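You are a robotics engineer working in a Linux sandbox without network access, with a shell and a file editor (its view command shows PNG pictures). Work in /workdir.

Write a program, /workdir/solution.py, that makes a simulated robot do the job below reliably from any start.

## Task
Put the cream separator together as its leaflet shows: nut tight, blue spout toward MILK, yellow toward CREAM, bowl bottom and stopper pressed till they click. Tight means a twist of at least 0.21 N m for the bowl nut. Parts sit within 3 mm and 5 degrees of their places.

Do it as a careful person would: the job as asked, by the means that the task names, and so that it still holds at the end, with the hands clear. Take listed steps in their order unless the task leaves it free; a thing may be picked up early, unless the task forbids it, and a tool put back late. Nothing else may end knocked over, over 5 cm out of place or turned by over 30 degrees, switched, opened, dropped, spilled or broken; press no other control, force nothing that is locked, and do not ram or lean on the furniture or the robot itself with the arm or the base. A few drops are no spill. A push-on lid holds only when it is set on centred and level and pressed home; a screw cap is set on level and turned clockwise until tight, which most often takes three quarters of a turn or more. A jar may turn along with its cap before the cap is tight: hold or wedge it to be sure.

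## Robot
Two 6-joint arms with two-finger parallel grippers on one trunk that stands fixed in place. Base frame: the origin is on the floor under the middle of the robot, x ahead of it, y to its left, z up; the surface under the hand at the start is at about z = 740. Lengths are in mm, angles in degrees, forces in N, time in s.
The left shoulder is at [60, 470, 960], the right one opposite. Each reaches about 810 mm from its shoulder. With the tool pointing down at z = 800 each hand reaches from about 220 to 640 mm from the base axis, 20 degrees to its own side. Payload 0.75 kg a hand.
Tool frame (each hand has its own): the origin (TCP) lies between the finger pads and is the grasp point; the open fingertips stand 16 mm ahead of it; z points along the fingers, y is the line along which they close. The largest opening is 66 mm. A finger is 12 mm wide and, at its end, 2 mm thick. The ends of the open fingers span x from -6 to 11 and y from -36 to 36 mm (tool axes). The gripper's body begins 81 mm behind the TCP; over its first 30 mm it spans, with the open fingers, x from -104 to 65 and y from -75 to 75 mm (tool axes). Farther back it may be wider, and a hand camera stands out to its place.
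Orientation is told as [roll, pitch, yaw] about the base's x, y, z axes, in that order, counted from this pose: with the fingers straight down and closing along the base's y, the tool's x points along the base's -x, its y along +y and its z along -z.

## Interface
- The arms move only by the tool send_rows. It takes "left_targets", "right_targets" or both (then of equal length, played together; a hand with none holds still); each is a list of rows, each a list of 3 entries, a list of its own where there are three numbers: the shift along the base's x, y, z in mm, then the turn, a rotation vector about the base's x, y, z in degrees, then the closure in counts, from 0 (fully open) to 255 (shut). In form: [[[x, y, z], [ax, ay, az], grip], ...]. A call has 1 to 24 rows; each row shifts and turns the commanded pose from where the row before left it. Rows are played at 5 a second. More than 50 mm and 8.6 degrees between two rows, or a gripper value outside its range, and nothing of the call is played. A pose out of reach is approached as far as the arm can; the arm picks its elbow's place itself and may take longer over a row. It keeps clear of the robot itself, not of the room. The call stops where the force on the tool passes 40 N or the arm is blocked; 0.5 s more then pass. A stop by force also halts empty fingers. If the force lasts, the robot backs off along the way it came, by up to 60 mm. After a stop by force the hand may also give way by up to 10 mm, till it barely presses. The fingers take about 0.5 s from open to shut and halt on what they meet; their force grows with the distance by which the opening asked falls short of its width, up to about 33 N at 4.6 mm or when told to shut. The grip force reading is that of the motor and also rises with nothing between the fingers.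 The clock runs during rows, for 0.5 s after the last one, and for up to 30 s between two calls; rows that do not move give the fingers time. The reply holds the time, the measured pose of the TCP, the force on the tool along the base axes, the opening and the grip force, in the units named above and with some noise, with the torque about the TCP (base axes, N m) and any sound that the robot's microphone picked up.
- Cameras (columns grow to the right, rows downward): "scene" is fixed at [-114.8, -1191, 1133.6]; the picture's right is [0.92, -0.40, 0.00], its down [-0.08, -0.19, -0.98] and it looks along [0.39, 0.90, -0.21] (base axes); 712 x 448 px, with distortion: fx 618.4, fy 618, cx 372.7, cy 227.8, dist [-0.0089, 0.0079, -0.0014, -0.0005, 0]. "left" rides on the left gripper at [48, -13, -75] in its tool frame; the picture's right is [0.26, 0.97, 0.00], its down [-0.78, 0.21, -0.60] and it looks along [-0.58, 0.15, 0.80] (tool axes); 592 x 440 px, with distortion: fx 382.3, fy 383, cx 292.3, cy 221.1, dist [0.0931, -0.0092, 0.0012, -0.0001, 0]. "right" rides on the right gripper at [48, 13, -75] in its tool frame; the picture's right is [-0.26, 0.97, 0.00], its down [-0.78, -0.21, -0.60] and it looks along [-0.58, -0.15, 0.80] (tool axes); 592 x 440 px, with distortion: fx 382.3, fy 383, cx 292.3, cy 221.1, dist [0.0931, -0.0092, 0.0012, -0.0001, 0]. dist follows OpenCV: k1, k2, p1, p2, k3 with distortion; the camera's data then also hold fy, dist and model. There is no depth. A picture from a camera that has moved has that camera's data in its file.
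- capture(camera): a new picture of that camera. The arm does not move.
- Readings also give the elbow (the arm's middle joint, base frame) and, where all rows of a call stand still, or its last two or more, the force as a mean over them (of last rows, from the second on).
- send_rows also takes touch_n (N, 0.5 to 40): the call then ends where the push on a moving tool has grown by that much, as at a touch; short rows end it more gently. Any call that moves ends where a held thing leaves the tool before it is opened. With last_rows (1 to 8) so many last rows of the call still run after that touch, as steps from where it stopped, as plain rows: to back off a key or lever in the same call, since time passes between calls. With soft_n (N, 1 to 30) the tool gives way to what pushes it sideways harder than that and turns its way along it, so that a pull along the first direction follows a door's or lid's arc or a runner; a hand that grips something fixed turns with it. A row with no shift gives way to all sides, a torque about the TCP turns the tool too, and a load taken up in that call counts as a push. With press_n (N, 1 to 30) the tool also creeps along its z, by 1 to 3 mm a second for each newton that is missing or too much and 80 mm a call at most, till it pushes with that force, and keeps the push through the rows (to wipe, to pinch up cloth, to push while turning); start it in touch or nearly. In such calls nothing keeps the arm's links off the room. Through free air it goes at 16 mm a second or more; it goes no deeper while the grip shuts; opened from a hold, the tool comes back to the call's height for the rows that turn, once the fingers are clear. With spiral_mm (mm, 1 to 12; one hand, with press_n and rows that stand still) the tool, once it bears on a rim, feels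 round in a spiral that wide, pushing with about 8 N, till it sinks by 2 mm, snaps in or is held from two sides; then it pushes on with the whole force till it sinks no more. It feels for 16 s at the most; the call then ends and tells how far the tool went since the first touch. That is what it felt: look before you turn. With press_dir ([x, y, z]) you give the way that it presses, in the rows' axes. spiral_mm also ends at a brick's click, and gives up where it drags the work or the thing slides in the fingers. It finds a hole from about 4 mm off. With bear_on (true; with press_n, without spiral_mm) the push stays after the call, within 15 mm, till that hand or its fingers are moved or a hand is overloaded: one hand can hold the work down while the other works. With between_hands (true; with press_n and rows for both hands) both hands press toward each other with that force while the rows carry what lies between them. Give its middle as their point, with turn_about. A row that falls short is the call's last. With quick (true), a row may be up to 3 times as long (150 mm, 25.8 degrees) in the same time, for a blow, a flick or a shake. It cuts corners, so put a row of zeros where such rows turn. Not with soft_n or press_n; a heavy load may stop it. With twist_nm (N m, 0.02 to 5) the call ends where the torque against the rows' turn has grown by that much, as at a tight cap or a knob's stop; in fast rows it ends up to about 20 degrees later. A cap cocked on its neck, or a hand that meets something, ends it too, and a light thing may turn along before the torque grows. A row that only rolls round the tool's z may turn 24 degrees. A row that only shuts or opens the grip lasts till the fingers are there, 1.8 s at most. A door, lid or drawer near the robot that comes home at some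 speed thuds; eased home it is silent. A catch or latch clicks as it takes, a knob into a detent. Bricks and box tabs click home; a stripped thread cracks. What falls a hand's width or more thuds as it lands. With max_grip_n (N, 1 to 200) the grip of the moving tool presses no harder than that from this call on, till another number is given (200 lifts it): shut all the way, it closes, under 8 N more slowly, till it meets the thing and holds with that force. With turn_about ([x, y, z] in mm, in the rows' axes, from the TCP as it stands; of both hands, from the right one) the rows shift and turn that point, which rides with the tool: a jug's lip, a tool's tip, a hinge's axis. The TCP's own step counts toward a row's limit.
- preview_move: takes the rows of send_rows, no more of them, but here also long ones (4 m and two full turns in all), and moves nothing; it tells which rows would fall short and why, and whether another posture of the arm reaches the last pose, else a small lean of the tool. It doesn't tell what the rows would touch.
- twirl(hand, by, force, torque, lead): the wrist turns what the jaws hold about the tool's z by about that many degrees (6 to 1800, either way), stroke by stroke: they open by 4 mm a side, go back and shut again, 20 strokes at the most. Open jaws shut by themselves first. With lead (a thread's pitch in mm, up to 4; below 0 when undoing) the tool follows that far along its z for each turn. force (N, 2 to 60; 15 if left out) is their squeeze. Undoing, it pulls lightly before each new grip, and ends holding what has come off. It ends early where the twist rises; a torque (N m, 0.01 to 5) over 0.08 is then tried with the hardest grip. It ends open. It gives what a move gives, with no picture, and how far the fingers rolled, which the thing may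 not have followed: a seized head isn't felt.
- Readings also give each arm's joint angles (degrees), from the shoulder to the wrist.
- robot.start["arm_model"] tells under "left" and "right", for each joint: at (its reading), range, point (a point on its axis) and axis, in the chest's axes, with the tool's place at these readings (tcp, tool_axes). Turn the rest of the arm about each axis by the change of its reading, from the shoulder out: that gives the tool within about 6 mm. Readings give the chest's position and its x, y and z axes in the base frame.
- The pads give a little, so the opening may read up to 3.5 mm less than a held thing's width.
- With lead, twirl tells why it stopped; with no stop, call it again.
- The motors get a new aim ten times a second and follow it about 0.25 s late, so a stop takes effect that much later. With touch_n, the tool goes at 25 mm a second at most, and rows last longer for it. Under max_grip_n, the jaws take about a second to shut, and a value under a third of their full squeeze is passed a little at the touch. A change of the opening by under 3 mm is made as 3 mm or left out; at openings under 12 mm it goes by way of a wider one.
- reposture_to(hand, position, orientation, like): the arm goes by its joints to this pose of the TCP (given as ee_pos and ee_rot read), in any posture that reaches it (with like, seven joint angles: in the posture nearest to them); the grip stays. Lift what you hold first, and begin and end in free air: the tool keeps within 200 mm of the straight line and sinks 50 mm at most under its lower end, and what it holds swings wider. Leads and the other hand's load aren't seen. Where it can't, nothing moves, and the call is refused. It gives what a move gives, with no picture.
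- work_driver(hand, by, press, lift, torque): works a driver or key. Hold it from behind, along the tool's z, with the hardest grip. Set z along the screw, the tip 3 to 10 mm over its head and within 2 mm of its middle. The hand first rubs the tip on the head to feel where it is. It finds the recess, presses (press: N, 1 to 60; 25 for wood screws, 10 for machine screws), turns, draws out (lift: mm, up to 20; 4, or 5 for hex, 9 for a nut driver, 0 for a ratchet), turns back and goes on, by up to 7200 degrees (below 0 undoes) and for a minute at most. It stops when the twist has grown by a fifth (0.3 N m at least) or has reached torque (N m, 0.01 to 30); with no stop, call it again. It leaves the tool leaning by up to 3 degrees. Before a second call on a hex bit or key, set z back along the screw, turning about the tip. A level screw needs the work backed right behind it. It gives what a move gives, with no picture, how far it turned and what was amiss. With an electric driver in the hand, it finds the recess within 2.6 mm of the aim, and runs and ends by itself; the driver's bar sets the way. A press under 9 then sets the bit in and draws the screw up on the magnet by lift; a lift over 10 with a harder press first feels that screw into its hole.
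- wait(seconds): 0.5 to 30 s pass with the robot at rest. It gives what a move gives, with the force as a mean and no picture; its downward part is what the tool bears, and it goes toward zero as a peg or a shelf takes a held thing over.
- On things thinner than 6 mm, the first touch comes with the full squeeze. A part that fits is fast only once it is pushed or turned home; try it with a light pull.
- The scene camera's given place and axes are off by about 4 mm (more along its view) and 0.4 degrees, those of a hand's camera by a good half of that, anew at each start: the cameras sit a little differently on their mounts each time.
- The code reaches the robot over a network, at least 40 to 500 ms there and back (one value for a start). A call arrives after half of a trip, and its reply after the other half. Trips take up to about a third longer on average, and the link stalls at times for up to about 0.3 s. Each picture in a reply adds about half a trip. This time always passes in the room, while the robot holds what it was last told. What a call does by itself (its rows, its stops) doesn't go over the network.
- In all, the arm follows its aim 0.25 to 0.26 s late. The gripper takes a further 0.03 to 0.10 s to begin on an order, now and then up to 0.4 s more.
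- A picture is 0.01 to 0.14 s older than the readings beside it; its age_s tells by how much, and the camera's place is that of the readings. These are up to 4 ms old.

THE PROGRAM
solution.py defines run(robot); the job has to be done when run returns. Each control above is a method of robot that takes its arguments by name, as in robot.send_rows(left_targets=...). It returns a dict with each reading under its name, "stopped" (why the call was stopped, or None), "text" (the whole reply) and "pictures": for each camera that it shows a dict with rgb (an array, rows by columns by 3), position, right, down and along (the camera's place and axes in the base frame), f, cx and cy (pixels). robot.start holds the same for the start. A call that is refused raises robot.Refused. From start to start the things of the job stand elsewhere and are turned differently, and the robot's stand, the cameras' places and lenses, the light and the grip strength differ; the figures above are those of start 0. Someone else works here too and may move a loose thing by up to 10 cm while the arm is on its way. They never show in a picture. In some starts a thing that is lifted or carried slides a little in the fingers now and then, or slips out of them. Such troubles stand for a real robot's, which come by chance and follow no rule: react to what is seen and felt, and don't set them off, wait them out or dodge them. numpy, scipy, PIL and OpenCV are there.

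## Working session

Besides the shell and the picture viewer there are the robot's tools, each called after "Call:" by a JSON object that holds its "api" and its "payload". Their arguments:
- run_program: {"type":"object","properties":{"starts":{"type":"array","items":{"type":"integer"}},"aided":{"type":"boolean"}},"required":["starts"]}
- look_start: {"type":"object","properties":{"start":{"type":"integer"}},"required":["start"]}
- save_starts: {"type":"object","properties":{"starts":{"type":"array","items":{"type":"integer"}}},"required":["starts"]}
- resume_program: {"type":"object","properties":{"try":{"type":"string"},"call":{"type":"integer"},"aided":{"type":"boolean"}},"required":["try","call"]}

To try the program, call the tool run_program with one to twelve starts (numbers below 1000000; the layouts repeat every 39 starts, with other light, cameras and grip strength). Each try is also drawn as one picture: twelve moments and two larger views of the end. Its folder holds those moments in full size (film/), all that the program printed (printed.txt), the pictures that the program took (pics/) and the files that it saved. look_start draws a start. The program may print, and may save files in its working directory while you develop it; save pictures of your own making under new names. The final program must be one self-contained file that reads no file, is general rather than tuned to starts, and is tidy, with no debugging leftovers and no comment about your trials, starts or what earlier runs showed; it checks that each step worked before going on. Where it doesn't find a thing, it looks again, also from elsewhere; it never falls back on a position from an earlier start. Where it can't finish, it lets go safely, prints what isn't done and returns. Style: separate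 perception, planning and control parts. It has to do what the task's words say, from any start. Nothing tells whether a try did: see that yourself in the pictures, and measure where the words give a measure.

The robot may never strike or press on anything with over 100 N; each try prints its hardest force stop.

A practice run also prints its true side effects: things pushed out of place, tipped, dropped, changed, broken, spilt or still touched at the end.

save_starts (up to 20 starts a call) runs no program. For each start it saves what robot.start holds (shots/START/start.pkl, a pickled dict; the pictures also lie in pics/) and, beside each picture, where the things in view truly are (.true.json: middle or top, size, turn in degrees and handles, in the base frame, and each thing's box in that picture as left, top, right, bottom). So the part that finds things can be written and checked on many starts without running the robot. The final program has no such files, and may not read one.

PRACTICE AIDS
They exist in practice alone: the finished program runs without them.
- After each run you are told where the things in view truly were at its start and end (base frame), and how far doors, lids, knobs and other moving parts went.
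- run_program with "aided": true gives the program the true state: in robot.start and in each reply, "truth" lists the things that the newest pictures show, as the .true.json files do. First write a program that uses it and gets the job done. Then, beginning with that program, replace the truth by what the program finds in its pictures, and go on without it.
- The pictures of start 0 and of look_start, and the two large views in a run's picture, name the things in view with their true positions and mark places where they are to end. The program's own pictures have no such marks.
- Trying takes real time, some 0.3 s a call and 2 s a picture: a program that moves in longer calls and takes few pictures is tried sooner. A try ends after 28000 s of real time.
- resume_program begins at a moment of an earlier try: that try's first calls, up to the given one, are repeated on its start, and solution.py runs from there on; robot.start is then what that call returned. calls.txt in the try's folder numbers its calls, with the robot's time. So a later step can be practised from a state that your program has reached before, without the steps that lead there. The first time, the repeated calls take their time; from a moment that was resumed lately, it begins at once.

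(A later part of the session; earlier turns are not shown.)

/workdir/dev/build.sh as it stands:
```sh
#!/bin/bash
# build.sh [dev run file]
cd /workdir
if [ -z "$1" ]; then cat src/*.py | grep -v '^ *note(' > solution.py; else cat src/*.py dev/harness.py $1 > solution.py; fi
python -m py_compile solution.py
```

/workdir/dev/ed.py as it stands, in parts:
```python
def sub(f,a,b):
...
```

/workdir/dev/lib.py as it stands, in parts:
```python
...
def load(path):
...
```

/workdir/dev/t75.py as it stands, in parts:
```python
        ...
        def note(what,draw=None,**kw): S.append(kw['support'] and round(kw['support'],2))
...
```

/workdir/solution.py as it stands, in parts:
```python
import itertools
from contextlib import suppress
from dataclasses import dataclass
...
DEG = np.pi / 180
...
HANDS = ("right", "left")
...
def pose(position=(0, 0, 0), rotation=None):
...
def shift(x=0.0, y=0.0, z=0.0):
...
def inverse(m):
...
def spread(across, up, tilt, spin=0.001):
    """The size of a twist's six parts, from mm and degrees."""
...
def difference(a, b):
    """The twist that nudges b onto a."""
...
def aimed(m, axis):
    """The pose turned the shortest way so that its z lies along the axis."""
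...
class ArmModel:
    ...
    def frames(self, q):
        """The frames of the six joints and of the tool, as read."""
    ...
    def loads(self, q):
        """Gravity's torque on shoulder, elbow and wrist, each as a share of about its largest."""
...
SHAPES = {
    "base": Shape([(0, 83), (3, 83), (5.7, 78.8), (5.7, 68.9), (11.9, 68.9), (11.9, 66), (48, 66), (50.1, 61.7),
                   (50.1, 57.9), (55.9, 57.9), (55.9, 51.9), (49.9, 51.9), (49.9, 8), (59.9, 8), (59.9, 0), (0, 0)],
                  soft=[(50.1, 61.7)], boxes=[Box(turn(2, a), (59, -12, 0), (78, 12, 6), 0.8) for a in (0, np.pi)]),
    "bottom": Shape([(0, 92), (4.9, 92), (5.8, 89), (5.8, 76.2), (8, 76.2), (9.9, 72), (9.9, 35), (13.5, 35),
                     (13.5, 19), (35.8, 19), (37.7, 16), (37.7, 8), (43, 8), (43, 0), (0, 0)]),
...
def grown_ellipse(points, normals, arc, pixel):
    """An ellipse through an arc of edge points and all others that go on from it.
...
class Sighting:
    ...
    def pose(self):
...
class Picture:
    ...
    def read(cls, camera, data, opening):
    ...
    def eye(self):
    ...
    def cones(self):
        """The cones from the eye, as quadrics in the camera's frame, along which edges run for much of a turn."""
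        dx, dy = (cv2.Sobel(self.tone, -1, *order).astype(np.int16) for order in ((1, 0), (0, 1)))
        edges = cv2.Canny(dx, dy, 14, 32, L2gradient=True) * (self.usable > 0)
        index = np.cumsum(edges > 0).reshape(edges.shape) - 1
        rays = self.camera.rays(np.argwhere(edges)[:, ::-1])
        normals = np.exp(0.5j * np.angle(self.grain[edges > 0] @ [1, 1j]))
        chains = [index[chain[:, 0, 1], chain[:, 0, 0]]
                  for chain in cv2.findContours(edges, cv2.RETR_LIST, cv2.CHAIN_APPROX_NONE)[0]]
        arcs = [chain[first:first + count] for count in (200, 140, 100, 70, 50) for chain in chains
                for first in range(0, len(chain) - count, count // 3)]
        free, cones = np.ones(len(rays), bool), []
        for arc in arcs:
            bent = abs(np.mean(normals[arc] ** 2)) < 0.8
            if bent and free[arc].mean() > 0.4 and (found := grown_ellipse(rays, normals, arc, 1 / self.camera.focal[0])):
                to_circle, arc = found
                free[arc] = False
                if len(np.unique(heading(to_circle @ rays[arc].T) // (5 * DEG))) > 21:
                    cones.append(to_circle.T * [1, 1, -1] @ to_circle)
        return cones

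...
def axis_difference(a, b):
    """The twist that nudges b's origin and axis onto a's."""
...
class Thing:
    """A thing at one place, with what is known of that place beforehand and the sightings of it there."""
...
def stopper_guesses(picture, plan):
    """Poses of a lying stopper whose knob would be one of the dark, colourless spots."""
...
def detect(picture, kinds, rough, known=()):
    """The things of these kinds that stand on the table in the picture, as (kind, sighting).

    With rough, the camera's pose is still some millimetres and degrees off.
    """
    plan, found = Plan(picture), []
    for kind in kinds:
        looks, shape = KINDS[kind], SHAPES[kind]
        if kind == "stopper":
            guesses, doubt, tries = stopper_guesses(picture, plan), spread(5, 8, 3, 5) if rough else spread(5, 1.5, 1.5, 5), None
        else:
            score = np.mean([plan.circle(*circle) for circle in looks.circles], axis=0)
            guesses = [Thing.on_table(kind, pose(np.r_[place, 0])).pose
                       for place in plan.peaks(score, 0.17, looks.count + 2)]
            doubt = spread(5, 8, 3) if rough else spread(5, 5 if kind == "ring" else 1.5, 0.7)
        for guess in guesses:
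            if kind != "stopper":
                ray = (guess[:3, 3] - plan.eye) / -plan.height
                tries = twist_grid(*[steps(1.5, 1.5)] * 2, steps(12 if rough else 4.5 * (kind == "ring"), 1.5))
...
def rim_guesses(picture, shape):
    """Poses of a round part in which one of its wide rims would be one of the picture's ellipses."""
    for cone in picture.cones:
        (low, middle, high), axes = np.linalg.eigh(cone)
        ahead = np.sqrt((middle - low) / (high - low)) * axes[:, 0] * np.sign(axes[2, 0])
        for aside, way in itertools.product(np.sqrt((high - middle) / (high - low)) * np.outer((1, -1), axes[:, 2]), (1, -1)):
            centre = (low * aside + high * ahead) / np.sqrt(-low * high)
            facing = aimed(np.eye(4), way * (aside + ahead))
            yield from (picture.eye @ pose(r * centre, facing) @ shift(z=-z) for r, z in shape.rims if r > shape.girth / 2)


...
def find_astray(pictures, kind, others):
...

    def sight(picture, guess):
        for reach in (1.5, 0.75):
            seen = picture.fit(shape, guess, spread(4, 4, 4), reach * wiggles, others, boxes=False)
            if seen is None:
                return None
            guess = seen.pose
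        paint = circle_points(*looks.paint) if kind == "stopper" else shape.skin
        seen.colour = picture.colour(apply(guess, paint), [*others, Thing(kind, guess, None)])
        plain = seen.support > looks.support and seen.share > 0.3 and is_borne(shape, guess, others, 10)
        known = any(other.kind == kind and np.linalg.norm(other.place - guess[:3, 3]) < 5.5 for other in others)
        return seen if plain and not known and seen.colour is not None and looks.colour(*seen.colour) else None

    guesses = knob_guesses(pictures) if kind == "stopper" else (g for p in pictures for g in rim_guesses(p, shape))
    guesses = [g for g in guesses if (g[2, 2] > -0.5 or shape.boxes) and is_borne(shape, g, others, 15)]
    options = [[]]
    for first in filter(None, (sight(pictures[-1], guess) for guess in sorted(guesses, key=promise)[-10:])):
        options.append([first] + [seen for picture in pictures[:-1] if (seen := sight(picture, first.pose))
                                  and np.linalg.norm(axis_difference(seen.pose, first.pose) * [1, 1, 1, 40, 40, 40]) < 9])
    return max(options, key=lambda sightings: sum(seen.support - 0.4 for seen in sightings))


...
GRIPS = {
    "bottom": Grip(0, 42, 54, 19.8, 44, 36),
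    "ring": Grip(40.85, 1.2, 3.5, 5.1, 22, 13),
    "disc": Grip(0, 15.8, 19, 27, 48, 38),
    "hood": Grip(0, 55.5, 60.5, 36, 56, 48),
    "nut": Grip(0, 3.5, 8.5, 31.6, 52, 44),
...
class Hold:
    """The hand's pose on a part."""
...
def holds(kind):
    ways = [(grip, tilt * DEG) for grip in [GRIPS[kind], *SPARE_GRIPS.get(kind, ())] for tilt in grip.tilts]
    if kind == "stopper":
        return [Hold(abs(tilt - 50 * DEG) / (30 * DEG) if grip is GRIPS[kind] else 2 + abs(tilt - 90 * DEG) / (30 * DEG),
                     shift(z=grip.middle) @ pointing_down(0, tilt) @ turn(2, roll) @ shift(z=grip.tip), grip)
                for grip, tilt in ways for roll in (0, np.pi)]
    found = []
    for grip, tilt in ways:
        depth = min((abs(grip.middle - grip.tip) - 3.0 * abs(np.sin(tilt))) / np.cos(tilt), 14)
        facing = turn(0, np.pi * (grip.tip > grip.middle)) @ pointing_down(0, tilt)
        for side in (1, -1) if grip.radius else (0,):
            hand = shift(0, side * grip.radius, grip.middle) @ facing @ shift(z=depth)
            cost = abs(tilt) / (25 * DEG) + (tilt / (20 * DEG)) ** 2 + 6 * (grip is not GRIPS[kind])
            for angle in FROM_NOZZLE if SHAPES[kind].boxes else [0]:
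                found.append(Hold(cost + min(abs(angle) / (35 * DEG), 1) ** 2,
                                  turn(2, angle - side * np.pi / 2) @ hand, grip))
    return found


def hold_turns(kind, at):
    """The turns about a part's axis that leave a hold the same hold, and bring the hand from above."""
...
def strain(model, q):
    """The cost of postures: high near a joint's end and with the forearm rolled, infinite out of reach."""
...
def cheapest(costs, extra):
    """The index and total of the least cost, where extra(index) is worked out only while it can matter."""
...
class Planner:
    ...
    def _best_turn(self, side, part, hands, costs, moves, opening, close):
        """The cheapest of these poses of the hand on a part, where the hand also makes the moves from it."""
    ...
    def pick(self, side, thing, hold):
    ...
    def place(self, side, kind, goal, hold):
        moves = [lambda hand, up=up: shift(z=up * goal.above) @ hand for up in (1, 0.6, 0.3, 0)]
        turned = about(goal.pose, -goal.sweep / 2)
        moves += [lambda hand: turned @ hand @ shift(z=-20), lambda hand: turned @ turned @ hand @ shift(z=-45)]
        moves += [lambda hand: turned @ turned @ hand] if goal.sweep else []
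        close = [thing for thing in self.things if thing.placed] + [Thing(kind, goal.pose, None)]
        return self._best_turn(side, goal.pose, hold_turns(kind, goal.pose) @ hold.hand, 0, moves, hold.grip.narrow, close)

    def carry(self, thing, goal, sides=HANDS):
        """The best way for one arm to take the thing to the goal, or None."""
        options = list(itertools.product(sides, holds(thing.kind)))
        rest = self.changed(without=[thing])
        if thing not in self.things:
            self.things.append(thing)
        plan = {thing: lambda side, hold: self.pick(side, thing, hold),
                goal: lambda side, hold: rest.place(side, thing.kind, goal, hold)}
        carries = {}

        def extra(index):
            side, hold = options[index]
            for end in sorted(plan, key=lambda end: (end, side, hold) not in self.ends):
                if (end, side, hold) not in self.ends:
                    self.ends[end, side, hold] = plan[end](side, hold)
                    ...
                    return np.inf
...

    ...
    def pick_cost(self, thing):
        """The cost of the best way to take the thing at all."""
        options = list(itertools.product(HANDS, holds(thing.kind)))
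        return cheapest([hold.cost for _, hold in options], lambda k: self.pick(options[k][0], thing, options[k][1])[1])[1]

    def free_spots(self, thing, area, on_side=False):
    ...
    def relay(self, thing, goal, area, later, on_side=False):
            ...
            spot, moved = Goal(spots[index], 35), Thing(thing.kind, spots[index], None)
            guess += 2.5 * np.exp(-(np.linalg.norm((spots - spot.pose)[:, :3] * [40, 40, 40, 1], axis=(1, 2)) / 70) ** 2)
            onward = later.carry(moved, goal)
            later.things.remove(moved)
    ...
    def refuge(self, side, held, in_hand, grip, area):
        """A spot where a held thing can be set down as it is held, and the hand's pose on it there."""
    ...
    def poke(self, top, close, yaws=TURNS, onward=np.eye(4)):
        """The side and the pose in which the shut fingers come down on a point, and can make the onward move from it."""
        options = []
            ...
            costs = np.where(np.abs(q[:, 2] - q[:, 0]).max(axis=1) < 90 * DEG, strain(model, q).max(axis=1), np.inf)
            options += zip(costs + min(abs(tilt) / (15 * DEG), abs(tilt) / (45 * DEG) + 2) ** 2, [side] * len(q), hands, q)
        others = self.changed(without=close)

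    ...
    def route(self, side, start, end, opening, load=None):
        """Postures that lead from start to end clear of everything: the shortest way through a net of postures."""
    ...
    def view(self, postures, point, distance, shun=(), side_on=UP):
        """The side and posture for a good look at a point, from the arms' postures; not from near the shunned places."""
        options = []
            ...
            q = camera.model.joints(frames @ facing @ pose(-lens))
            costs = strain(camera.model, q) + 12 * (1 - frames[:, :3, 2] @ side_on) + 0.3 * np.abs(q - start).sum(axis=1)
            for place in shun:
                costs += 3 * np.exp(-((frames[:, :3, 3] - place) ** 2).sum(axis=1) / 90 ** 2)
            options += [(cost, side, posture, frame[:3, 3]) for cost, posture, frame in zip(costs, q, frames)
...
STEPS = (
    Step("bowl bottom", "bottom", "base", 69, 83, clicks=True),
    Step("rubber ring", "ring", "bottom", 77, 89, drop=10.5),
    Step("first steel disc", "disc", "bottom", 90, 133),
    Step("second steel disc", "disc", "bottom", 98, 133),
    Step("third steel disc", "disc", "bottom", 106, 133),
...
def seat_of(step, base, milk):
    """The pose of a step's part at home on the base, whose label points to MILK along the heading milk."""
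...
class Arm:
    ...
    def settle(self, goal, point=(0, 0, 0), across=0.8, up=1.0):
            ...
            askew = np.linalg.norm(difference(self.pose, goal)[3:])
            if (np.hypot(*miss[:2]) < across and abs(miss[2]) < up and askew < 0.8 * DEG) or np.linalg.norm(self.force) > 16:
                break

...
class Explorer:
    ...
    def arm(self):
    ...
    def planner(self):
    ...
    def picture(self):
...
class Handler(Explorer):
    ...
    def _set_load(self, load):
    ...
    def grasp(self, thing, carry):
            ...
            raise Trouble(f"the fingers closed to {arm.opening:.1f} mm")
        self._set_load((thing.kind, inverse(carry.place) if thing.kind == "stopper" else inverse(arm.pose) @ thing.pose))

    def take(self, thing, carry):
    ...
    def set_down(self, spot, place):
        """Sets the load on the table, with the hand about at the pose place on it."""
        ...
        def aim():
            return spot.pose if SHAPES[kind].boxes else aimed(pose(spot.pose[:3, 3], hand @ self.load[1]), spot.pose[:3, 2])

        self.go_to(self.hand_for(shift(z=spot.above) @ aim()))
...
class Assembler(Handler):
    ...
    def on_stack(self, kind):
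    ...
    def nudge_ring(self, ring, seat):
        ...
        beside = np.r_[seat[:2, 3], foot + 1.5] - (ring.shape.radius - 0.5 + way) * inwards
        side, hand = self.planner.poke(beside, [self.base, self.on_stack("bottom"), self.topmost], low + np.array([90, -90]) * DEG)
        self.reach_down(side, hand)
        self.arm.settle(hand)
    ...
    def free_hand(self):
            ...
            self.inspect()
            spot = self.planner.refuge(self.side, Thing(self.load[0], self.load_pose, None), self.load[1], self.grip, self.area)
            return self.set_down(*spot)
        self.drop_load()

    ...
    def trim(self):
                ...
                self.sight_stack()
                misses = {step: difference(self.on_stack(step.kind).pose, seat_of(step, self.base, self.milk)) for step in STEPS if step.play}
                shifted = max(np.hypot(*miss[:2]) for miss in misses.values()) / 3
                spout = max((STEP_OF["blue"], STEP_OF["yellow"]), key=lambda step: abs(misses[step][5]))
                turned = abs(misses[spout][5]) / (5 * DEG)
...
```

```bash
cd /workdir; cat dev/ed.py; cat > /tmp/tidy1.py <<'EOF'
exec(open('dev/ed.py').read())
sub('20','''            bent = abs(np.mean(normals[arc] ** 2)) < 0.8
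            if bent and free[arc].mean() > 0.4 and (found := grown_ellipse(rays, normals, arc, 1 / self.camera.focal[0])):
''','''            promising = abs(np.mean(normals[arc] ** 2)) < 0.8 and free[arc].mean() > 0.4
            if promising and (found := grown_ellipse(rays, normals, arc, 1 / self.camera.focal[0])):
''')
sub('25','''            guesses, doubt, tries = stopper_guesses(picture, plan), spread(5, 8, 3, 5) if rough else spread(5, 1.5, 1.5, 5), None
''','''            guesses, tries = stopper_guesses(picture, plan), None
            doubt = spread(5, 8, 3, 5) if rough else spread(5, 1.5, 1.5, 5)
''')
sub('25','''        for aside, way in itertools.product(np.sqrt((high - middle) / (high - low)) * np.outer((1, -1), axes[:, 2]), (1, -1)):
            centre = (low * aside + high * ahead) / np.sqrt(-low * high)
            facing = aimed(np.eye(4), way * (aside + ahead))
            yield from (picture.eye @ pose(r * centre, facing) @ shift(z=-z) for r, z in shape.rims if r > shape.girth / 2)
''','''        sideways = np.sqrt((high - middle) / (high - low)) * axes[:, 2]
        for aside, way in itertools.product((sideways, -sideways), (1, -1)):
            centre = (low * aside + high * ahead) / np.sqrt(-low * high)
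            facing = aimed(np.eye(4), way * (aside + ahead))
            yield from (picture.eye @ pose(r * centre, facing) @ shift(z=-z)
                        for r, z in shape.rims if r > shape.girth / 2)
''')
sub('25','''        options.append([first] + [seen for picture in pictures[:-1] if (seen := sight(picture, first.pose))
                                  and np.linalg.norm(axis_difference(seen.pose, first.pose) * [1, 1, 1, 40, 40, 40]) < 9])
''','''        more = filter(None, (sight(picture, first.pose) for picture in pictures[:-1]))
        options.append([first] + [seen for seen in more if agree(seen.pose, first.pose)])
''')
sub('25','''    def sight(picture, guess):
        for reach in (1.5, 0.75):''','''    def agree(a, b):
        return np.linalg.norm(axis_difference(a, b) * [1, 1, 1, 40, 40, 40]) < 9

    def sight(picture, guess):
        for reach in (1.5, 0.75):''')
sub('30','''        return [Hold(abs(tilt - 50 * DEG) / (30 * DEG) if grip is GRIPS[kind] else 2 + abs(tilt - 90 * DEG) / (30 * DEG),
''','''        return [Hold(abs(tilt / DEG - 50) / 30 if grip is GRIPS[kind] else 2 + abs(tilt / DEG - 90) / 30,
''')
sub('30','''        return self._best_turn(side, goal.pose, hold_turns(kind, goal.pose) @ hold.hand, 0, moves, hold.grip.narrow, close)
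''','''        hands = hold_turns(kind, goal.pose) @ hold.hand
        return self._best_turn(side, goal.pose, hands, 0, moves, hold.grip.narrow, close)
''')
sub('30','''        options = list(itertools.product(HANDS, holds(thing.kind)))
        return cheapest([hold.cost for _, hold in options], lambda k: self.pick(options[k][0], thing, options[k][1])[1])[1]
''','''        sides, ways = zip(*itertools.product(HANDS, holds(thing.kind)))
        return cheapest([hold.cost for hold in ways], lambda k: self.pick(sides[k], thing, ways[k])[1])[1]
''')
sub('30','''            guess += 2.5 * np.exp(-(np.linalg.norm((spots - spot.pose)[:, :3] * [40, 40, 40, 1], axis=(1, 2)) / 70) ** 2)
''','''            unlike = np.linalg.norm((spots - spot.pose)[:, :3] * [40, 40, 40, 1], axis=(1, 2))
            guess += 2.5 * np.exp(-(unlike / 70) ** 2)
''')
sub('30','''"""The side and the pose in which the shut fingers come down on a point, and can make the onward move from it."""''',
 '''"""The side and pose in which the shut fingers come down on a point and can make the onward move from it."""''')
sub('30','''            options += zip(costs + min(abs(tilt) / (15 * DEG), abs(tilt) / (45 * DEG) + 2) ** 2, [side] * len(q), hands, q)
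''','''            costs += min(abs(tilt) / (15 * DEG), abs(tilt) / (45 * DEG) + 2) ** 2
            options += zip(costs, [side] * len(q), hands, q)
''')
sub('30','''"""The side and posture for a good look at a point, from the arms' postures; not from near the shunned places."""''',
 '''"""The side and posture for a good look at a point, near the arms' postures and away from shunned places."""''')
sub('30','''            costs = strain(camera.model, q) + 12 * (1 - frames[:, :3, 2] @ side_on) + 0.3 * np.abs(q - start).sum(axis=1)
''','''            costs = strain(camera.model, q) + 12 * (1 - frames[:, :3, 2] @ side_on)
            costs += 0.3 * np.abs(q - start).sum(axis=1)
''')
sub('50','''            if (np.hypot(*miss[:2]) < across and abs(miss[2]) < up and askew < 0.8 * DEG) or np.linalg.norm(self.force) > 16:
''','''            there = np.hypot(*miss[:2]) < across and abs(miss[2]) < up and askew < 0.8 * DEG
            if there or np.linalg.norm(self.force) > 16:
''')
sub('60','''        self._set_load((thing.kind, inverse(carry.place) if thing.kind == "stopper" else inverse(arm.pose) @ thing.pose))
''','''        in_hand = inverse(carry.place) if thing.kind == "stopper" else inverse(arm.pose) @ thing.pose
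        self._set_load((thing.kind, in_hand))
''')
sub('60','''            return spot.pose if SHAPES[kind].boxes else aimed(pose(spot.pose[:3, 3], hand @ self.load[1]), spot.pose[:3, 2])
''','''            turned = spot.pose if SHAPES[kind].boxes else aimed(hand @ self.load[1], spot.pose[:3, 2])
            return pose(spot.pose[:3, 3], turned)
''')
sub('60','''        side, hand = self.planner.poke(beside, [self.base, self.on_stack("bottom"), self.topmost], low + np.array([90, -90]) * DEG)
''','''        close = [self.base, self.on_stack("bottom"), self.topmost]
        side, hand = self.planner.poke(beside, close, low + np.array([90, -90]) * DEG)
''')
sub('60','''            spot = self.planner.refuge(self.side, Thing(self.load[0], self.load_pose, None), self.load[1], self.grip, self.area)
            return self.set_down(*spot)
''','''            held = Thing(self.load[0], self.load_pose, None)
            return self.set_down(*self.planner.refuge(self.side, held, self.load[1], self.grip, self.area))
''')
sub('60','''                misses = {step: difference(self.on_stack(step.kind).pose, seat_of(step, self.base, self.milk)) for step in STEPS if step.play}
''','''                misses = {step: difference(self.on_stack(step.kind).pose, seat_of(step, self.base, self.milk))
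                          for step in STEPS if step.play}
''')
EOF
python /tmp/tidy1.py; dev/build.sh; awk 'length>120 {print FNR": "length": "$0}' solution.py
cat > dev/unused.py <<'EOF'
import ast,re,sys,collections
src=open('/workdir/solution.py').read(); tree=ast.parse(src)
words=collections.Counter(re.findall(r'[A-Za-z_]\w*',src))
for n in ast.walk(tree):
    if isinstance(n,(ast.FunctionDef,ast.ClassDef)) and words[n.name]<2 and not n.name.startswith('__'): print('def unused',n.name,n.lineno)
    if isinstance(n,(ast.Import,ast.ImportFrom)):
        for a in n.names:
            if words[a.asname or a.name]<2: print('import',a.name)
    if isinstance(n,ast.FunctionDef):
        stores=collections.defaultdict(list); loads=set()
        for m in ast.walk(n):
            if isinstance(m,ast.Name):
                (stores[m.id].append(m.lineno) if isinstance(m.ctx,ast.Store) else loads.add(m.id))
            if isinstance(m,ast.AugAssign) and isinstance(m.target,ast.Name): loads.add(m.target.id)
        for a in n.args.args:
            if a.arg not in loads and a.arg not in('self','cls'): print('arg unused',n.name,a.arg,n.lineno)
        for k,v in stores.items():
            if k not in loads and k!='_': print('local unused',n.name,k,v)
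attrs=collections.defaultdict(lambda:[0,0])
for n in ast.walk(tree):
    if isinstance(n,ast.Attribute): attrs[n.attr][isinstance(n.ctx,ast.Load)]+=1
print([k for k,v in attrs.items() if v[1]==0])
for n in tree.body:
    if isinstance(n,ast.Assign):
        for t in n.targets:
            if isinstance(t,ast.Name) and words[t.id]<2: print('const',t.id)
# parameters with defaults that no call sets
calls=collections.defaultdict(list)
for n in ast.walk(tree):
    if isinstance(n,ast.Call):
        name=n.func.attr if isinstance(n.func,ast.Attribute) else getattr(n.func,'id',None)
        calls[name].append(n)
for n in ast.walk(tree):
    if isinstance(n,ast.FunctionDef) and n.args.defaults and not n.name.startswith('__'):
        args=[a.arg for a in n.args.args if a.arg not in('self','cls')]
        for i,a in list(enumerate(args))[-len(n.args.defaults):]:
            if not any(len(c.args)>i or any(isinstance(x,ast.Starred) for x in c.args) or any(k.arg in (a,None) for k in c.keywords) for c in calls[n.name]): print('default never set',n.name,a)
EOF
python dev/unused.py
```

```text
def sub(f,a,b):
    import glob; f=glob.glob(f'/workdir/src/{f}*')[0]
    s=open(f).read(); assert s.count(a)==1,(f,a,s.count(a)); open(f,'w').write(s.replace(a,b))
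def between(f,a,b,new):
    import glob; f=glob.glob(f'/workdir/src/{f}*')[0]
    s=open(f).read(); assert s.count(a)==1,(f,a,s.count(a)); i=s.index(a); j=s.index(b,i) if b else len(s); open(f,'w').write(s[:i]+new+s[j:])
[]
default never set carry sides
```

```bash
cd /workdir; cat > /tmp/tidy2.py <<'EOF'
exec(open('dev/ed.py').read())
sub('30','''    def carry(self, thing, goal, sides=HANDS):''','''    def carry(self, thing, goal):''')
sub('30','''        options = list(itertools.product(sides, holds(thing.kind)))
        rest =''','''        options = list(itertools.product(HANDS, holds(thing.kind)))
        rest =''')
sub('10','''import itertools
from contextlib''','''"""Puts a cream separator together with two arms and their hand cameras.

Perception lays models of the parts on the edges in the pictures, which also gives the arms' errors. Planning picks
arm, grip, view and route. Control moves the arms, checks each step by sight, feel and sound, and repeats what failed.
"""

import itertools
from contextlib''')
EOF
python /tmp/tidy2.py; dev/build.sh; python dev/unused.py; awk 'length>120' solution.py; wc -l solution.py; grep -c "note(" solution.py; rm -rf src_v044; cp -r src src_v044; cp solution.py final_v044.py
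```

```text
[]
2767 solution.py
0
```

Call:
{"api": "run_program", "payload": {"starts": [234,235,236,237,238,239,240,241,242,243,244,245]}}

```text
start 234: the program ran to its end; ended at 1379 s after 739 calls; force stops 0; side effects: none; picture: runs/044_start234/film.png
truly, at the start (base frame, mm): rubber ring middle [272.0, 305.0, 751.0], turned -81.0 degrees; steel disc middle [456.0, 379.0, 751.0], turned 152.0 degrees; steel disc middle [385.0, 261.0, 751.0], turned -90.0 degrees; steel disc middle [637.0, 286.0, 751.0], turned 32.0 degrees; brass top disc middle [496.0, 257.0, 751.0], turned 28.0 degrees; bowl hood middle [540.0, 8.0, 772.0], turned -6.0 degrees; blue milk spout middle [279.0, -182.0, 772.0], turned 94.0 degrees; yellow cream spout middle [489.0, -175.0, 766.0], turned -7.0 degrees; float chamber middle [286.0, -364.0, 759.0], turned -61.0 degrees; orange float middle [630.0, -311.0, 752.0], turned -43.0 degrees; milk can middle [468.0, -335.0, 779.0], turned -80.0 degrees; bowl bottom middle [400.0, 118.0, 786.0], turned -177.0 degrees; bowl nut middle [253.0, 65.0, 747.0], turned 67.0 degrees; can stopper middle [448.0, -88.0, 750.0], turned -121.0 degrees; stopper holder middle [260.0, 0.0, 751.0], turned -90.0 degrees; ring rest middle [272.0, 305.0, 744.0], turned -81.0 degrees
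truly, at the end (base frame, mm): blue milk spout middle [419.0, 24.0, 830.0], turned -88.0 degrees; yellow cream spout middle [419.0, -25.0, 882.0], turned -90.0 degrees; float chamber middle [419.0, -1.0, 921.0], turned 124.0 degrees; milk can middle [419.0, -1.0, 968.0], turned -13.0 degrees; can stopper middle [419.0, -1.0, 987.0], turned -146.0 degrees; ring rest middle [272.0, 306.0, 744.0], turned -81.0 degrees
The separator is put together.

start 235: the program ran to its end; ended at 1070 s after 796 calls; force stops 0; side effects: none; picture: runs/044_start235/film.png
truly, at the start (base frame, mm): rubber ring middle [291.0, 261.0, 751.0], turned -113.0 degrees; steel disc middle [389.0, 78.0, 751.0], turned -94.0 degrees; steel disc middle [441.0, 229.0, 751.0], turned -64.0 degrees; steel disc middle [450.0, 368.0, 751.0], turned -52.0 degrees; brass top disc middle [563.0, 320.0, 751.0], turned -23.0 degrees; bowl hood middle [554.0, 161.0, 772.0], turned -99.0 degrees; blue milk spout middle [288.0, -218.0, 772.0], turned 87.0 degrees; yellow cream spout middle [474.0, -184.0, 766.0], turned -87.0 degrees; float chamber middle [307.0, -399.0, 759.0], turned 69.0 degrees; orange float middle [581.0, -224.0, 752.0], turned -99.0 degrees; milk can middle [624.0, -382.0, 779.0], turned 136.0 degrees; bowl bottom middle [280.0, 82.0, 786.0], turned -90.0 degrees; bowl nut middle [358.0, 9.0, 747.0], turned 97.0 degrees; can stopper middle [564.0, -46.0, 751.0], turned -63.0 degrees; stopper holder middle [260.0, -50.0, 751.0], turned -90.0 degrees; ring rest middle [291.0, 261.0, 744.0], turned -113.0 degrees
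truly, at the end (base frame, mm): blue milk spout middle [420.0, -25.0, 830.0], turned -90.0 degrees; yellow cream spout middle [419.0, -74.0, 882.0], turned -89.0 degrees; float chamber middle [418.0, -51.0, 921.0], turned 49.0 degrees; milk can middle [418.0, -50.0, 968.0], turned 168.0 degrees; can stopper middle [418.0, -50.0, 987.0], turned -160.0 degrees; ring rest middle [291.0, 261.0, 744.0], turned -113.0 degrees
rubber ring: the left arm: stopped in row 1 (left hand): the held thing left the tool; the commanded pose is now the measured one
blue spout: the part stands askew in its seat
yellow spout: the right arm: stopped in row 4 (right hand): the held thing left the tool; the commanded pose is now the measured one
The separator is put together.

start 236: the program ran to its end; ended at 1064 s after 749 calls; force stops 0; side effects: none; picture: runs/044_start236/film.png
truly, at the start (base frame, mm): rubber ring middle [309.0, 154.0, 751.0], turned -93.0 degrees; steel disc middle [401.0, 23.0, 751.0], turned -96.0 degrees; steel disc middle [561.0, 125.0, 751.0], turned 25.0 degrees; steel disc middle [671.0, 224.0, 751.0], turned -92.0 degrees; brass top disc middle [452.0, 188.0, 751.0], turned -173.0 degrees; bowl hood middle [519.0, -19.0, 772.0], turned -90.0 degrees; blue milk spout middle [280.0, -347.0, 772.0], turned 97.0 degrees; yellow cream spout middle [421.0, -337.0, 766.0], turned -92.0 degrees; float chamber middle [425.0, -499.0, 759.0], turned -94.0 degrees; orange float middle [543.0, -414.0, 752.0], turned -50.0 degrees; milk can middle [693.0, -481.0, 779.0], turned -77.0 degrees; bowl bottom middle [302.0, -56.0, 786.0], turned -95.0 degrees; bowl nut middle [559.0, -161.0, 747.0], turned -56.0 degrees; can stopper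 middle [280.0, -215.0, 750.0], turned -123.0 degrees; ring rest middle [309.0, 154.0, 744.0], turned -93.0 degrees; stopper holder middle [260.0, -150.0, 751.0], turned -90.0 degrees
truly, at the end (base frame, mm): blue milk spout middle [420.0, -125.0, 830.0], turned -90.0 degrees; yellow cream spout middle [419.0, -174.0, 882.0], turned -90.0 degrees; float chamber middle [420.0, -150.0, 921.0], turned -44.0 degrees; milk can middle [419.0, -151.0, 968.0], turned -36.0 degrees; can stopper middle [419.0, -151.0, 987.0], turned -159.0 degrees
The separator is put together.

start 237: the program ran to its end; ended at 1387 s after 840 calls; force stops 0; side effects: none; picture: runs/044_start237/film.png
truly, at the start (base frame, mm): rubber ring middle [306.0, 145.0, 751.0], turned -108.0 degrees; steel disc middle [559.0, -82.0, 751.0], turned 100.0 degrees; steel disc middle [288.0, 297.0, 751.0], turned 119.0 degrees; steel disc middle [433.0, 154.0, 751.0], turned -59.0 degrees; brass top disc middle [495.0, 264.0, 751.0], turned -112.0 degrees; bowl hood middle [613.0, 190.0, 772.0], turned 123.0 degrees; blue milk spout middle [280.0, -239.0, 772.0], turned 105.0 degrees; yellow cream spout middle [431.0, -261.0, 766.0], turned -94.0 degrees; float chamber middle [383.0, -438.0, 759.0], turned -103.0 degrees; orange float middle [577.0, -191.0, 752.0], turned -70.0 degrees; milk can middle [646.0, -421.0, 779.0], turned 48.0 degrees; bowl bottom middle [324.0, 8.0, 786.0], turned -71.0 degrees; bowl nut middle [476.0, -17.0, 747.0], turned -128.0 degrees; can stopper middle [507.0, 8.0, 750.0], turned 66.0 degrees; ring rest middle [306.0, 145.0, 744.0], turned -108.0 degrees; separator leaflet middle [724.0, -100.0, 873.0], turned -90.0 degrees
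truly, at the end (base frame, mm): blue milk spout middle [419.0, -76.0, 830.0], turned -89.0 degrees; yellow cream spout middle [419.0, -123.0, 882.0], turned -89.0 degrees; float chamber middle [420.0, -99.0, 921.0], turned -58.0 degrees; milk can middle [421.0, -99.0, 968.0], turned 87.0 degrees; can stopper middle [421.0, -99.0, 987.0], turned 74.0 degrees
blue spout: the right arm: stopped in row 8 (right hand): the held thing left the tool; the commanded pose is now the measured one
milk can: the part doesn't show in its seat
The separator is put together.

start 238: the program ran to its end; ended at 1287 s after 839 calls; force stops 0; side effects: none; picture: runs/044_start238/film.png
truly, at the start (base frame, mm): rubber ring middle [272.0, 205.0, 751.0], turned -83.0 degrees; steel disc middle [618.0, 243.0, 751.0], turned 101.0 degrees; steel disc middle [439.0, -7.0, 751.0], turned 107.0 degrees; steel disc middle [402.0, 135.0, 751.0], turned 111.0 degrees; brass top disc middle [392.0, 233.0, 751.0], turned 101.0 degrees; bowl hood middle [505.0, 144.0, 772.0], turned -91.0 degrees; blue milk spout middle [274.0, -289.0, 772.0], turned 92.0 degrees; yellow cream spout middle [412.0, -251.0, 766.0], turned -84.0 degrees; float chamber middle [358.0, -460.0, 759.0], turned -166.0 degrees; orange float middle [558.0, -245.0, 752.0], turned -28.0 degrees; milk can middle [516.0, -444.0, 779.0], turned -86.0 degrees; bowl bottom middle [288.0, 61.0, 786.0], turned -89.0 degrees; bowl nut middle [554.0, -165.0, 747.0], turned 100.0 degrees; can stopper middle [336.0, -21.0, 751.0], turned 97.0 degrees; ring rest middle [272.0, 205.0, 744.0], turned -83.0 degrees; stopper holder middle [260.0, -100.0, 751.0], turned -90.0 degrees
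truly, at the end (base frame, mm): blue milk spout middle [419.0, -75.0, 830.0], turned -88.0 degrees; yellow cream spout middle [421.0, -123.0, 882.0], turned -90.0 degrees; float chamber middle [421.0, -99.0, 921.0], turned -122.0 degrees; milk can middle [421.0, -98.0, 968.0], turned -11.0 degrees; can stopper middle [421.0, -98.0, 987.0], turned 161.0 degrees; ring rest middle [272.0, 205.0, 744.0], turned -83.0 degrees
rubber ring: the left arm: stopped in row 6 (left hand): the held thing left the tool; the commanded pose is now the measured one
yellow spout: the right arm: stopped in row 7 (right hand): the held thing left the tool; the commanded pose is now the measured one
milk can: the part stands askew in its seat
The separator is put together.

start 239: the program ran to its end; ended at 1178 s after 638 calls; force stops 0; side effects: none; picture: runs/044_start239/film.png
truly, at the start (base frame, mm): rubber ring middle [272.0, 225.0, 751.0], turned -86.0 degrees; steel disc middle [548.0, -48.0, 751.0], turned -29.0 degrees; steel disc middle [259.0, 331.0, 751.0], turned -175.0 degrees; steel disc middle [392.0, 187.0, 751.0], turned -4.0 degrees; brass top disc middle [599.0, 266.0, 751.0], turned 177.0 degrees; bowl hood middle [501.0, 128.0, 772.0], turned -85.0 degrees; blue milk spout middle [290.0, -234.0, 772.0], turned 90.0 degrees; yellow cream spout middle [435.0, -216.0, 766.0], turned -83.0 degrees; float chamber middle [500.0, -405.0, 759.0], turned -170.0 degrees; orange float middle [570.0, -209.0, 752.0], turned 98.0 degrees; milk can middle [683.0, -358.0, 779.0], turned -170.0 degrees; bowl bottom middle [253.0, 98.0, 786.0], turned -92.0 degrees; can stopper middle [378.0, 18.0, 750.0], turned -75.0 degrees; ring rest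 middle [272.0, 225.0, 744.0], turned -86.0 degrees; stopper holder middle [260.0, -50.0, 751.0], turned -90.0 degrees; separator leaflet middle [709.0, -19.0, 873.0], turned -90.0 degrees
truly, at the end (base frame, mm): blue milk spout middle [420.0, -26.0, 830.0], turned -91.0 degrees; yellow cream spout middle [420.0, -74.0, 882.0], turned -90.0 degrees; float chamber middle [421.0, -49.0, 921.0], turned -126.0 degrees; milk can middle [420.0, -50.0, 968.0], turned -136.0 degrees; can stopper middle [420.0, -50.0, 987.0], turned 157.0 degrees; ring rest middle [270.0, 225.0, 744.0], turned -85.0 degrees
The separator is put together.

start 240: the program ran to its end; ended at 1205 s after 768 calls; force stops 0; side effects: none; picture: runs/044_start240/film.png
truly, at the start (base frame, mm): rubber ring middle [263.0, 143.0, 751.0], turned -86.0 degrees; steel disc middle [465.0, -23.0, 751.0], turned 85.0 degrees; steel disc middle [383.0, 99.0, 751.0], turned 99.0 degrees; steel disc middle [420.0, 228.0, 751.0], turned 86.0 degrees; brass top disc middle [652.0, 188.0, 751.0], turned 176.0 degrees; bowl hood middle [544.0, 84.0, 772.0], turned 8.0 degrees; blue milk spout middle [268.0, -342.0, 772.0], turned 95.0 degrees; yellow cream spout middle [510.0, -268.0, 766.0], turned 163.0 degrees; float chamber middle [322.0, -511.0, 759.0], turned 80.0 degrees; orange float middle [555.0, -136.0, 752.0], turned -116.0 degrees; milk can middle [545.0, -470.0, 779.0], turned 55.0 degrees; bowl bottom middle [262.0, -11.0, 786.0], turned -98.0 degrees; bowl nut middle [502.0, 229.0, 747.0], turned -159.0 degrees; can stopper middle [299.0, -142.0, 751.0], turned -113.0 degrees; ring rest middle [263.0, 143.0, 744.0], turned -86.0 degrees; stopper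 holder middle [260.0, -150.0, 751.0], turned -90.0 degrees
truly, at the end (base frame, mm): blue milk spout middle [420.0, -126.0, 830.0], turned -90.0 degrees; yellow cream spout middle [420.0, -174.0, 882.0], turned -90.0 degrees; float chamber middle [420.0, -150.0, 921.0], turned 135.0 degrees; milk can middle [419.0, -150.0, 968.0], turned 108.0 degrees; can stopper middle [419.0, -150.0, 987.0], turned -142.0 degrees
bowl hood: the left arm: stopped in row 4 (left hand): the held thing left the tool; the commanded pose is now the measured one
yellow spout: the right arm: stopped in row 6 (right hand): the held thing left the tool; the commanded pose is now the measured one
The separator is put together.

start 241: the program ran to its end; ended at 1050 s after 789 calls; force stops 0; side effects: none; picture: runs/044_start241/film.png
truly, at the start (base frame, mm): rubber ring middle [305.0, 159.0, 751.0], turned -97.0 degrees; steel disc middle [389.0, 23.0, 751.0], turned 34.0 degrees; steel disc middle [436.0, 121.0, 751.0], turned -89.0 degrees; steel disc middle [431.0, 275.0, 751.0], turned -90.0 degrees; brass top disc middle [555.0, 271.0, 751.0], turned -93.0 degrees; bowl hood middle [545.0, 144.0, 772.0], turned -95.0 degrees; blue milk spout middle [284.0, -279.0, 772.0], turned 99.0 degrees; yellow cream spout middle [430.0, -284.0, 766.0], turned -90.0 degrees; float chamber middle [412.0, -467.0, 759.0], turned 177.0 degrees; orange float middle [555.0, -245.0, 752.0], turned 1.0 degrees; milk can middle [601.0, -457.0, 779.0], turned -135.0 degrees; bowl bottom middle [279.0, 7.0, 786.0], turned -85.0 degrees; bowl nut middle [564.0, -22.0, 747.0], turned 139.0 degrees; can stopper middle [477.0, 8.0, 751.0], turned -135.0 degrees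; ring rest middle [305.0, 159.0, 744.0], turned -97.0 degrees; stopper holder middle [260.0, -100.0, 751.0], turned -90.0 degrees
truly, at the end (base frame, mm): blue milk spout middle [420.0, -76.0, 830.0], turned -90.0 degrees; yellow cream spout middle [419.0, -125.0, 882.0], turned -90.0 degrees; float chamber middle [420.0, -100.0, 921.0], turned -136.0 degrees; milk can middle [419.0, -100.0, 968.0], turned -90.0 degrees; can stopper middle [419.0, -100.0, 987.0], turned 146.0 degrees; ring rest middle [305.0, 159.0, 744.0], turned -97.0 degrees
float: the part stands askew in its seat
The separator is put together.

start 242: the program ran to its end; ended at 1557 s after 915 calls; force stops 0; side effects: none; picture: runs/044_start242/film.png
truly, at the start (base frame, mm): rubber ring middle [311.0, 189.0, 751.0], turned -108.0 degrees; steel disc middle [617.0, -105.0, 751.0], turned 83.0 degrees; steel disc middle [456.0, 192.0, 751.0], turned 175.0 degrees; steel disc middle [433.0, 345.0, 751.0], turned -91.0 degrees; brass top disc middle [523.0, 283.0, 751.0], turned -103.0 degrees; bowl hood middle [583.0, 117.0, 772.0], turned -163.0 degrees; blue milk spout middle [307.0, -198.0, 772.0], turned 89.0 degrees; yellow cream spout middle [481.0, -219.0, 766.0], turned -78.0 degrees; float chamber middle [342.0, -401.0, 759.0], turned -77.0 degrees; orange float middle [607.0, -287.0, 752.0], turned 136.0 degrees; milk can middle [568.0, -439.0, 779.0], turned -32.0 degrees; bowl bottom middle [409.0, 52.0, 786.0], turned 106.0 degrees; bowl nut middle [618.0, 327.0, 747.0], turned 143.0 degrees; can stopper middle [613.0, 16.0, 750.0], turned 79.0 degrees; stopper holder middle [310.0, -50.0, 751.0], turned -90.0 degrees; ring rest middle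 [311.0, 189.0, 744.0], turned -108.0 degrees
truly, at the end (base frame, mm): blue milk spout middle [471.0, -26.0, 830.0], turned -93.0 degrees; yellow cream spout middle [469.0, -75.0, 882.0], turned -90.0 degrees; float chamber middle [470.0, -51.0, 921.0], turned -113.0 degrees; milk can middle [470.0, -51.0, 968.0], turned 14.0 degrees; can stopper middle [470.0, -51.0, 987.0], turned 150.0 degrees; ring rest middle [310.0, 189.0, 744.0], turned -108.0 degrees
The separator is put together.

start 243: the program ran to its end; ended at 1484 s after 992 calls; force stops 0; side effects: none; picture: runs/044_start243/film.png
truly, at the start (base frame, mm): rubber ring middle [286.0, 217.0, 751.0], turned -98.0 degrees; steel disc middle [490.0, 14.0, 751.0], turned 55.0 degrees; steel disc middle [412.0, 146.0, 751.0], turned -101.0 degrees; steel disc middle [507.0, 287.0, 751.0], turned 16.0 degrees; brass top disc middle [528.0, 145.0, 751.0], turned -87.0 degrees; bowl hood middle [620.0, 271.0, 772.0], turned -3.0 degrees; blue milk spout middle [290.0, -284.0, 772.0], turned 90.0 degrees; yellow cream spout middle [471.0, -291.0, 766.0], turned 5.0 degrees; float chamber middle [298.0, -451.0, 759.0], turned -93.0 degrees; orange float middle [563.0, -94.0, 752.0], turned -157.0 degrees; milk can middle [466.0, -479.0, 779.0], turned 38.0 degrees; bowl bottom middle [345.0, 8.0, 786.0], turned -57.0 degrees; bowl nut middle [514.0, -178.0, 747.0], turned -164.0 degrees; can stopper middle [249.0, -170.0, 750.0], turned 173.0 degrees; stopper holder middle [260.0, -100.0, 751.0], turned -90.0 degrees; ring rest middle [286.0, 217.0, 744.0], turned -98.0 degrees
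truly, at the end (base frame, mm): blue milk spout middle [420.0, -76.0, 830.0], turned -91.0 degrees; yellow cream spout middle [417.0, -124.0, 882.0], turned -91.0 degrees; float chamber middle [418.0, -99.0, 921.0], turned -53.0 degrees; milk can middle [419.0, -99.0, 968.0], turned 83.0 degrees; ring rest middle [286.0, 217.0, 744.0], turned -98.0 degrees
bowl bottom: the part isn't where it was
float: the part stands askew in its seat
float: the part stands askew in its seat
float: the part stands askew in its seat
float: the part stands askew in its seat
stopper: the part doesn't show in its seat
stopper: the part isn't to be seen
stopper: the part isn't to be seen
stopper: the part isn't to be seen
gave up on the stopper
Not done: stopper, last check

start 244: the program ran to its end; ended at 1211 s after 872 calls; force stops 0; side effects: none; picture: runs/044_start244/film.png
truly, at the start (base frame, mm): rubber ring middle [303.0, 154.0, 751.0], turned -100.0 degrees; steel disc middle [425.0, 7.0, 751.0], turned 20.0 degrees; steel disc middle [530.0, 33.0, 751.0], turned -14.0 degrees; steel disc middle [278.0, 295.0, 751.0], turned 88.0 degrees; brass top disc middle [413.0, 252.0, 751.0], turned 88.0 degrees; bowl hood middle [539.0, 167.0, 772.0], turned 167.0 degrees; blue milk spout middle [309.0, -274.0, 772.0], turned 101.0 degrees; yellow cream spout middle [496.0, -294.0, 766.0], turned 5.0 degrees; float chamber middle [384.0, -456.0, 759.0], turned 108.0 degrees; orange float middle [556.0, -60.0, 752.0], turned -101.0 degrees; milk can middle [617.0, -451.0, 779.0], turned -12.0 degrees; bowl bottom middle [283.0, 34.0, 786.0], turned 175.0 degrees; bowl nut middle [341.0, -151.0, 747.0], turned 106.0 degrees; can stopper middle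 [438.0, -200.0, 750.0], turned 83.0 degrees; ring rest middle [303.0, 154.0, 744.0], turned -100.0 degrees; stopper holder middle [260.0, -100.0, 751.0], turned -90.0 degrees
truly, at the end (base frame, mm): blue milk spout middle [420.0, -75.0, 830.0], turned -91.0 degrees; yellow cream spout middle [421.0, -124.0, 882.0], turned -90.0 degrees; float chamber middle [421.0, -101.0, 921.0], turned 152.0 degrees; milk can middle [421.0, -101.0, 968.0], turned 47.0 degrees; can stopper middle [421.0, -101.0, 987.0], turned -71.0 degrees
first steel disc: the part isn't where it was
first steel disc: the part isn't where it was
float: the part stands askew in its seat
milk can: the part stands askew in its seat
The separator is put together.

start 245: the program ran to its end; ended at 1088 s after 674 calls; force stops 0; side effects: none; picture: runs/044_start245/film.png
truly, at the start (base frame, mm): rubber ring middle [287.0, 48.0, 751.0], turned -90.0 degrees; steel disc middle [519.0, -6.0, 751.0], turned -92.0 degrees; steel disc middle [392.0, 49.0, 751.0], turned -88.0 degrees; steel disc middle [332.0, 203.0, 751.0], turned 14.0 degrees; brass top disc middle [639.0, 114.0, 751.0], turned -90.0 degrees; bowl hood middle [464.0, 159.0, 772.0], turned 131.0 degrees; blue milk spout middle [277.0, -376.0, 772.0], turned 86.0 degrees; yellow cream spout middle [425.0, -367.0, 766.0], turned -96.0 degrees; float chamber middle [303.0, -566.0, 759.0], turned -119.0 degrees; orange float middle [534.0, -303.0, 752.0], turned -94.0 degrees; milk can middle [491.0, -555.0, 779.0], turned -98.0 degrees; bowl bottom middle [376.0, -82.0, 786.0], turned -142.0 degrees; bowl nut middle [541.0, -178.0, 747.0], turned -160.0 degrees; can stopper middle [515.0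, -123.0, 750.0], turned -84.0 degrees; ring rest middle [287.0, 48.0, 744.0], turned -90.0 degrees; stopper holder middle [260.0, -200.0, 751.0], turned -90.0 degrees
truly, at the end (base frame, mm): blue milk spout middle [420.0, -176.0, 830.0], turned -89.0 degrees; yellow cream spout middle [420.0, -225.0, 882.0], turned -89.0 degrees; float chamber middle [420.0, -201.0, 921.0], turned -65.0 degrees; milk can middle [421.0, -201.0, 968.0], turned -52.0 degrees; can stopper middle [421.0, -201.0, 987.0], turned 174.0 degrees; stopper holder middle [260.0, -200.0, 751.0], turned -90.0 degrees
The separator is put together.
```

```bash
cd /workdir; ls runs/044_start243; ls runs/044_start243/pics | tail -70 | tr '\n' ' '; ls runs/044_start243/film; tail -175 runs/044_start243/calls.txt | cut -c1-200 | head -90
```

```text
calls.txt
film
film.png
pics
printed.txt
solution.py
910_right.json 910_right.png 912_right.json 912_right.png 914_right.json 914_right.png 916_right.json 916_right.png 920_right.json 920_right.png 922_right.json 922_right.png 924_right.json 924_right.png 926_right.json 926_right.png 928_right.json 928_right.png 931_right.json 931_right.png 934_left.json 934_left.png 936_left.json 936_left.png 939_right.json 939_right.png 942_left.json 942_left.png 944_left.json 944_left.png 948_right.json 948_right.png 952_left.json 952_left.png 955_right.json 955_right.png 957_right.json 957_right.png 959_right.json 959_right.png 961_right.json 961_right.png 963_right.json 963_right.png 965_right.json 965_right.png 967_right.json 967_right.png 969_right.json 969_right.png 971_right.json 971_right.png 974_left.json 974_left.png 977_left.json 977_left.png 980_right.json 980_right.png 983_left.json 983_left.png 985_left.json 985_left.png 988_right.json 988_right.png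 991_left.json 991_left.png 994_right.json 994_right.png 997_right.json 997_right.png 00_0s.png
01_68s.png
02_140s.png
03_199s.png
04_279s.png
05_385s.png
06_476s.png
07_666s.png
08_917s.png
09_1131s.png
10_1327s.png
11_1484s.png
818 1094.7 s capture
819 1095.7 s send_rows
820 1096.5 s send_rows
821 1097.3 s send_rows
822 1098.3 s send_rows
823 1099.7 s send_rows
824 1099.8 s capture
825 1107.6 s send_rows
826 1113.0 s send_rows
827 1113.1 s capture
828 1114.1 s send_rows
829 1115.5 s send_rows
830 1116.7 s send_rows
831 1116.8 s capture
832 1118.9 s send_rows
833 1120.1 s send_rows
834 1121.5 s send_rows
835 1122.5 s send_rows
836 1123.3 s send_rows
837 1124.1 s send_rows
838 1124.9 s send_rows
839 1125.7 s send_rows
840 1126.7 s send_rows
841 1126.8 s capture
842 1130.7 s send_rows
843 1130.8 s capture
844 1136.5 s send_rows
845 1138.0 s send_rows
846 1138.0 s capture
847 1139.1 s send_rows
848 1139.2 s capture
849 1142.0 s send_rows
850 1142.1 s capture
851 1146.2 s send_rows
852 1146.3 s capture
853 1151.0 s send_rows
854 1155.1 s send_rows
855 1155.2 s capture
856 1160.4 s send_rows
857 1163.3 s send_rows
858 1163.4 s capture
859 1169.9 s send_rows
860 1170.0 s capture
861 1173.1 s send_rows
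862 1173.2 s capture
863 1177.9 s send_rows
864 1178.0 s capture
865 1184.8 s send_rows
866 1184.9 s capture
867 1193.4 s send_rows
868 1195.8 s send_rows
869 1196.1 s capture
870 1203.2 s send_rows
871 1203.3 s capture
872 1205.8 s send_rows
873 1205.9 s capture
874 1212.6 s send_rows
875 1212.7 s capture
876 1215.9 s send_rows
877 1216.0 s capture
878 1223.7 s send_rows
879 1226.3 s send_rows
880 1226.4 s capture
881 1231.2 s send_rows
882 1234.2 s send_rows
883 1234.3 s capture
884 1238.0 s send_rows
885 1238.1 s capture
886 1243.6 s send_rows
887 1246.4 s send_rows
888 1246.5 s capture
889 1249.7 s send_rows
890 1252.4 s send_rows
891 1252.5 s capture
892 1254.7 s send_rows
893 1254.8 s capture
894 1258.5 s send_rows
895 1261.0 s send_rows
896 1261.1 s capture
897 1262.1 s send_rows
898 1264.6 s send_rows
899 1268.3 s send_rows
900 1268.4 s capture
901 1273.0 s send_rows
902 1275.5 s send_rows
903 1275.6 s capture
904 1281.0 s send_rows
905 1281.1 s capture
906 1284.3 s send_rows
907 1284.5 s capture
```

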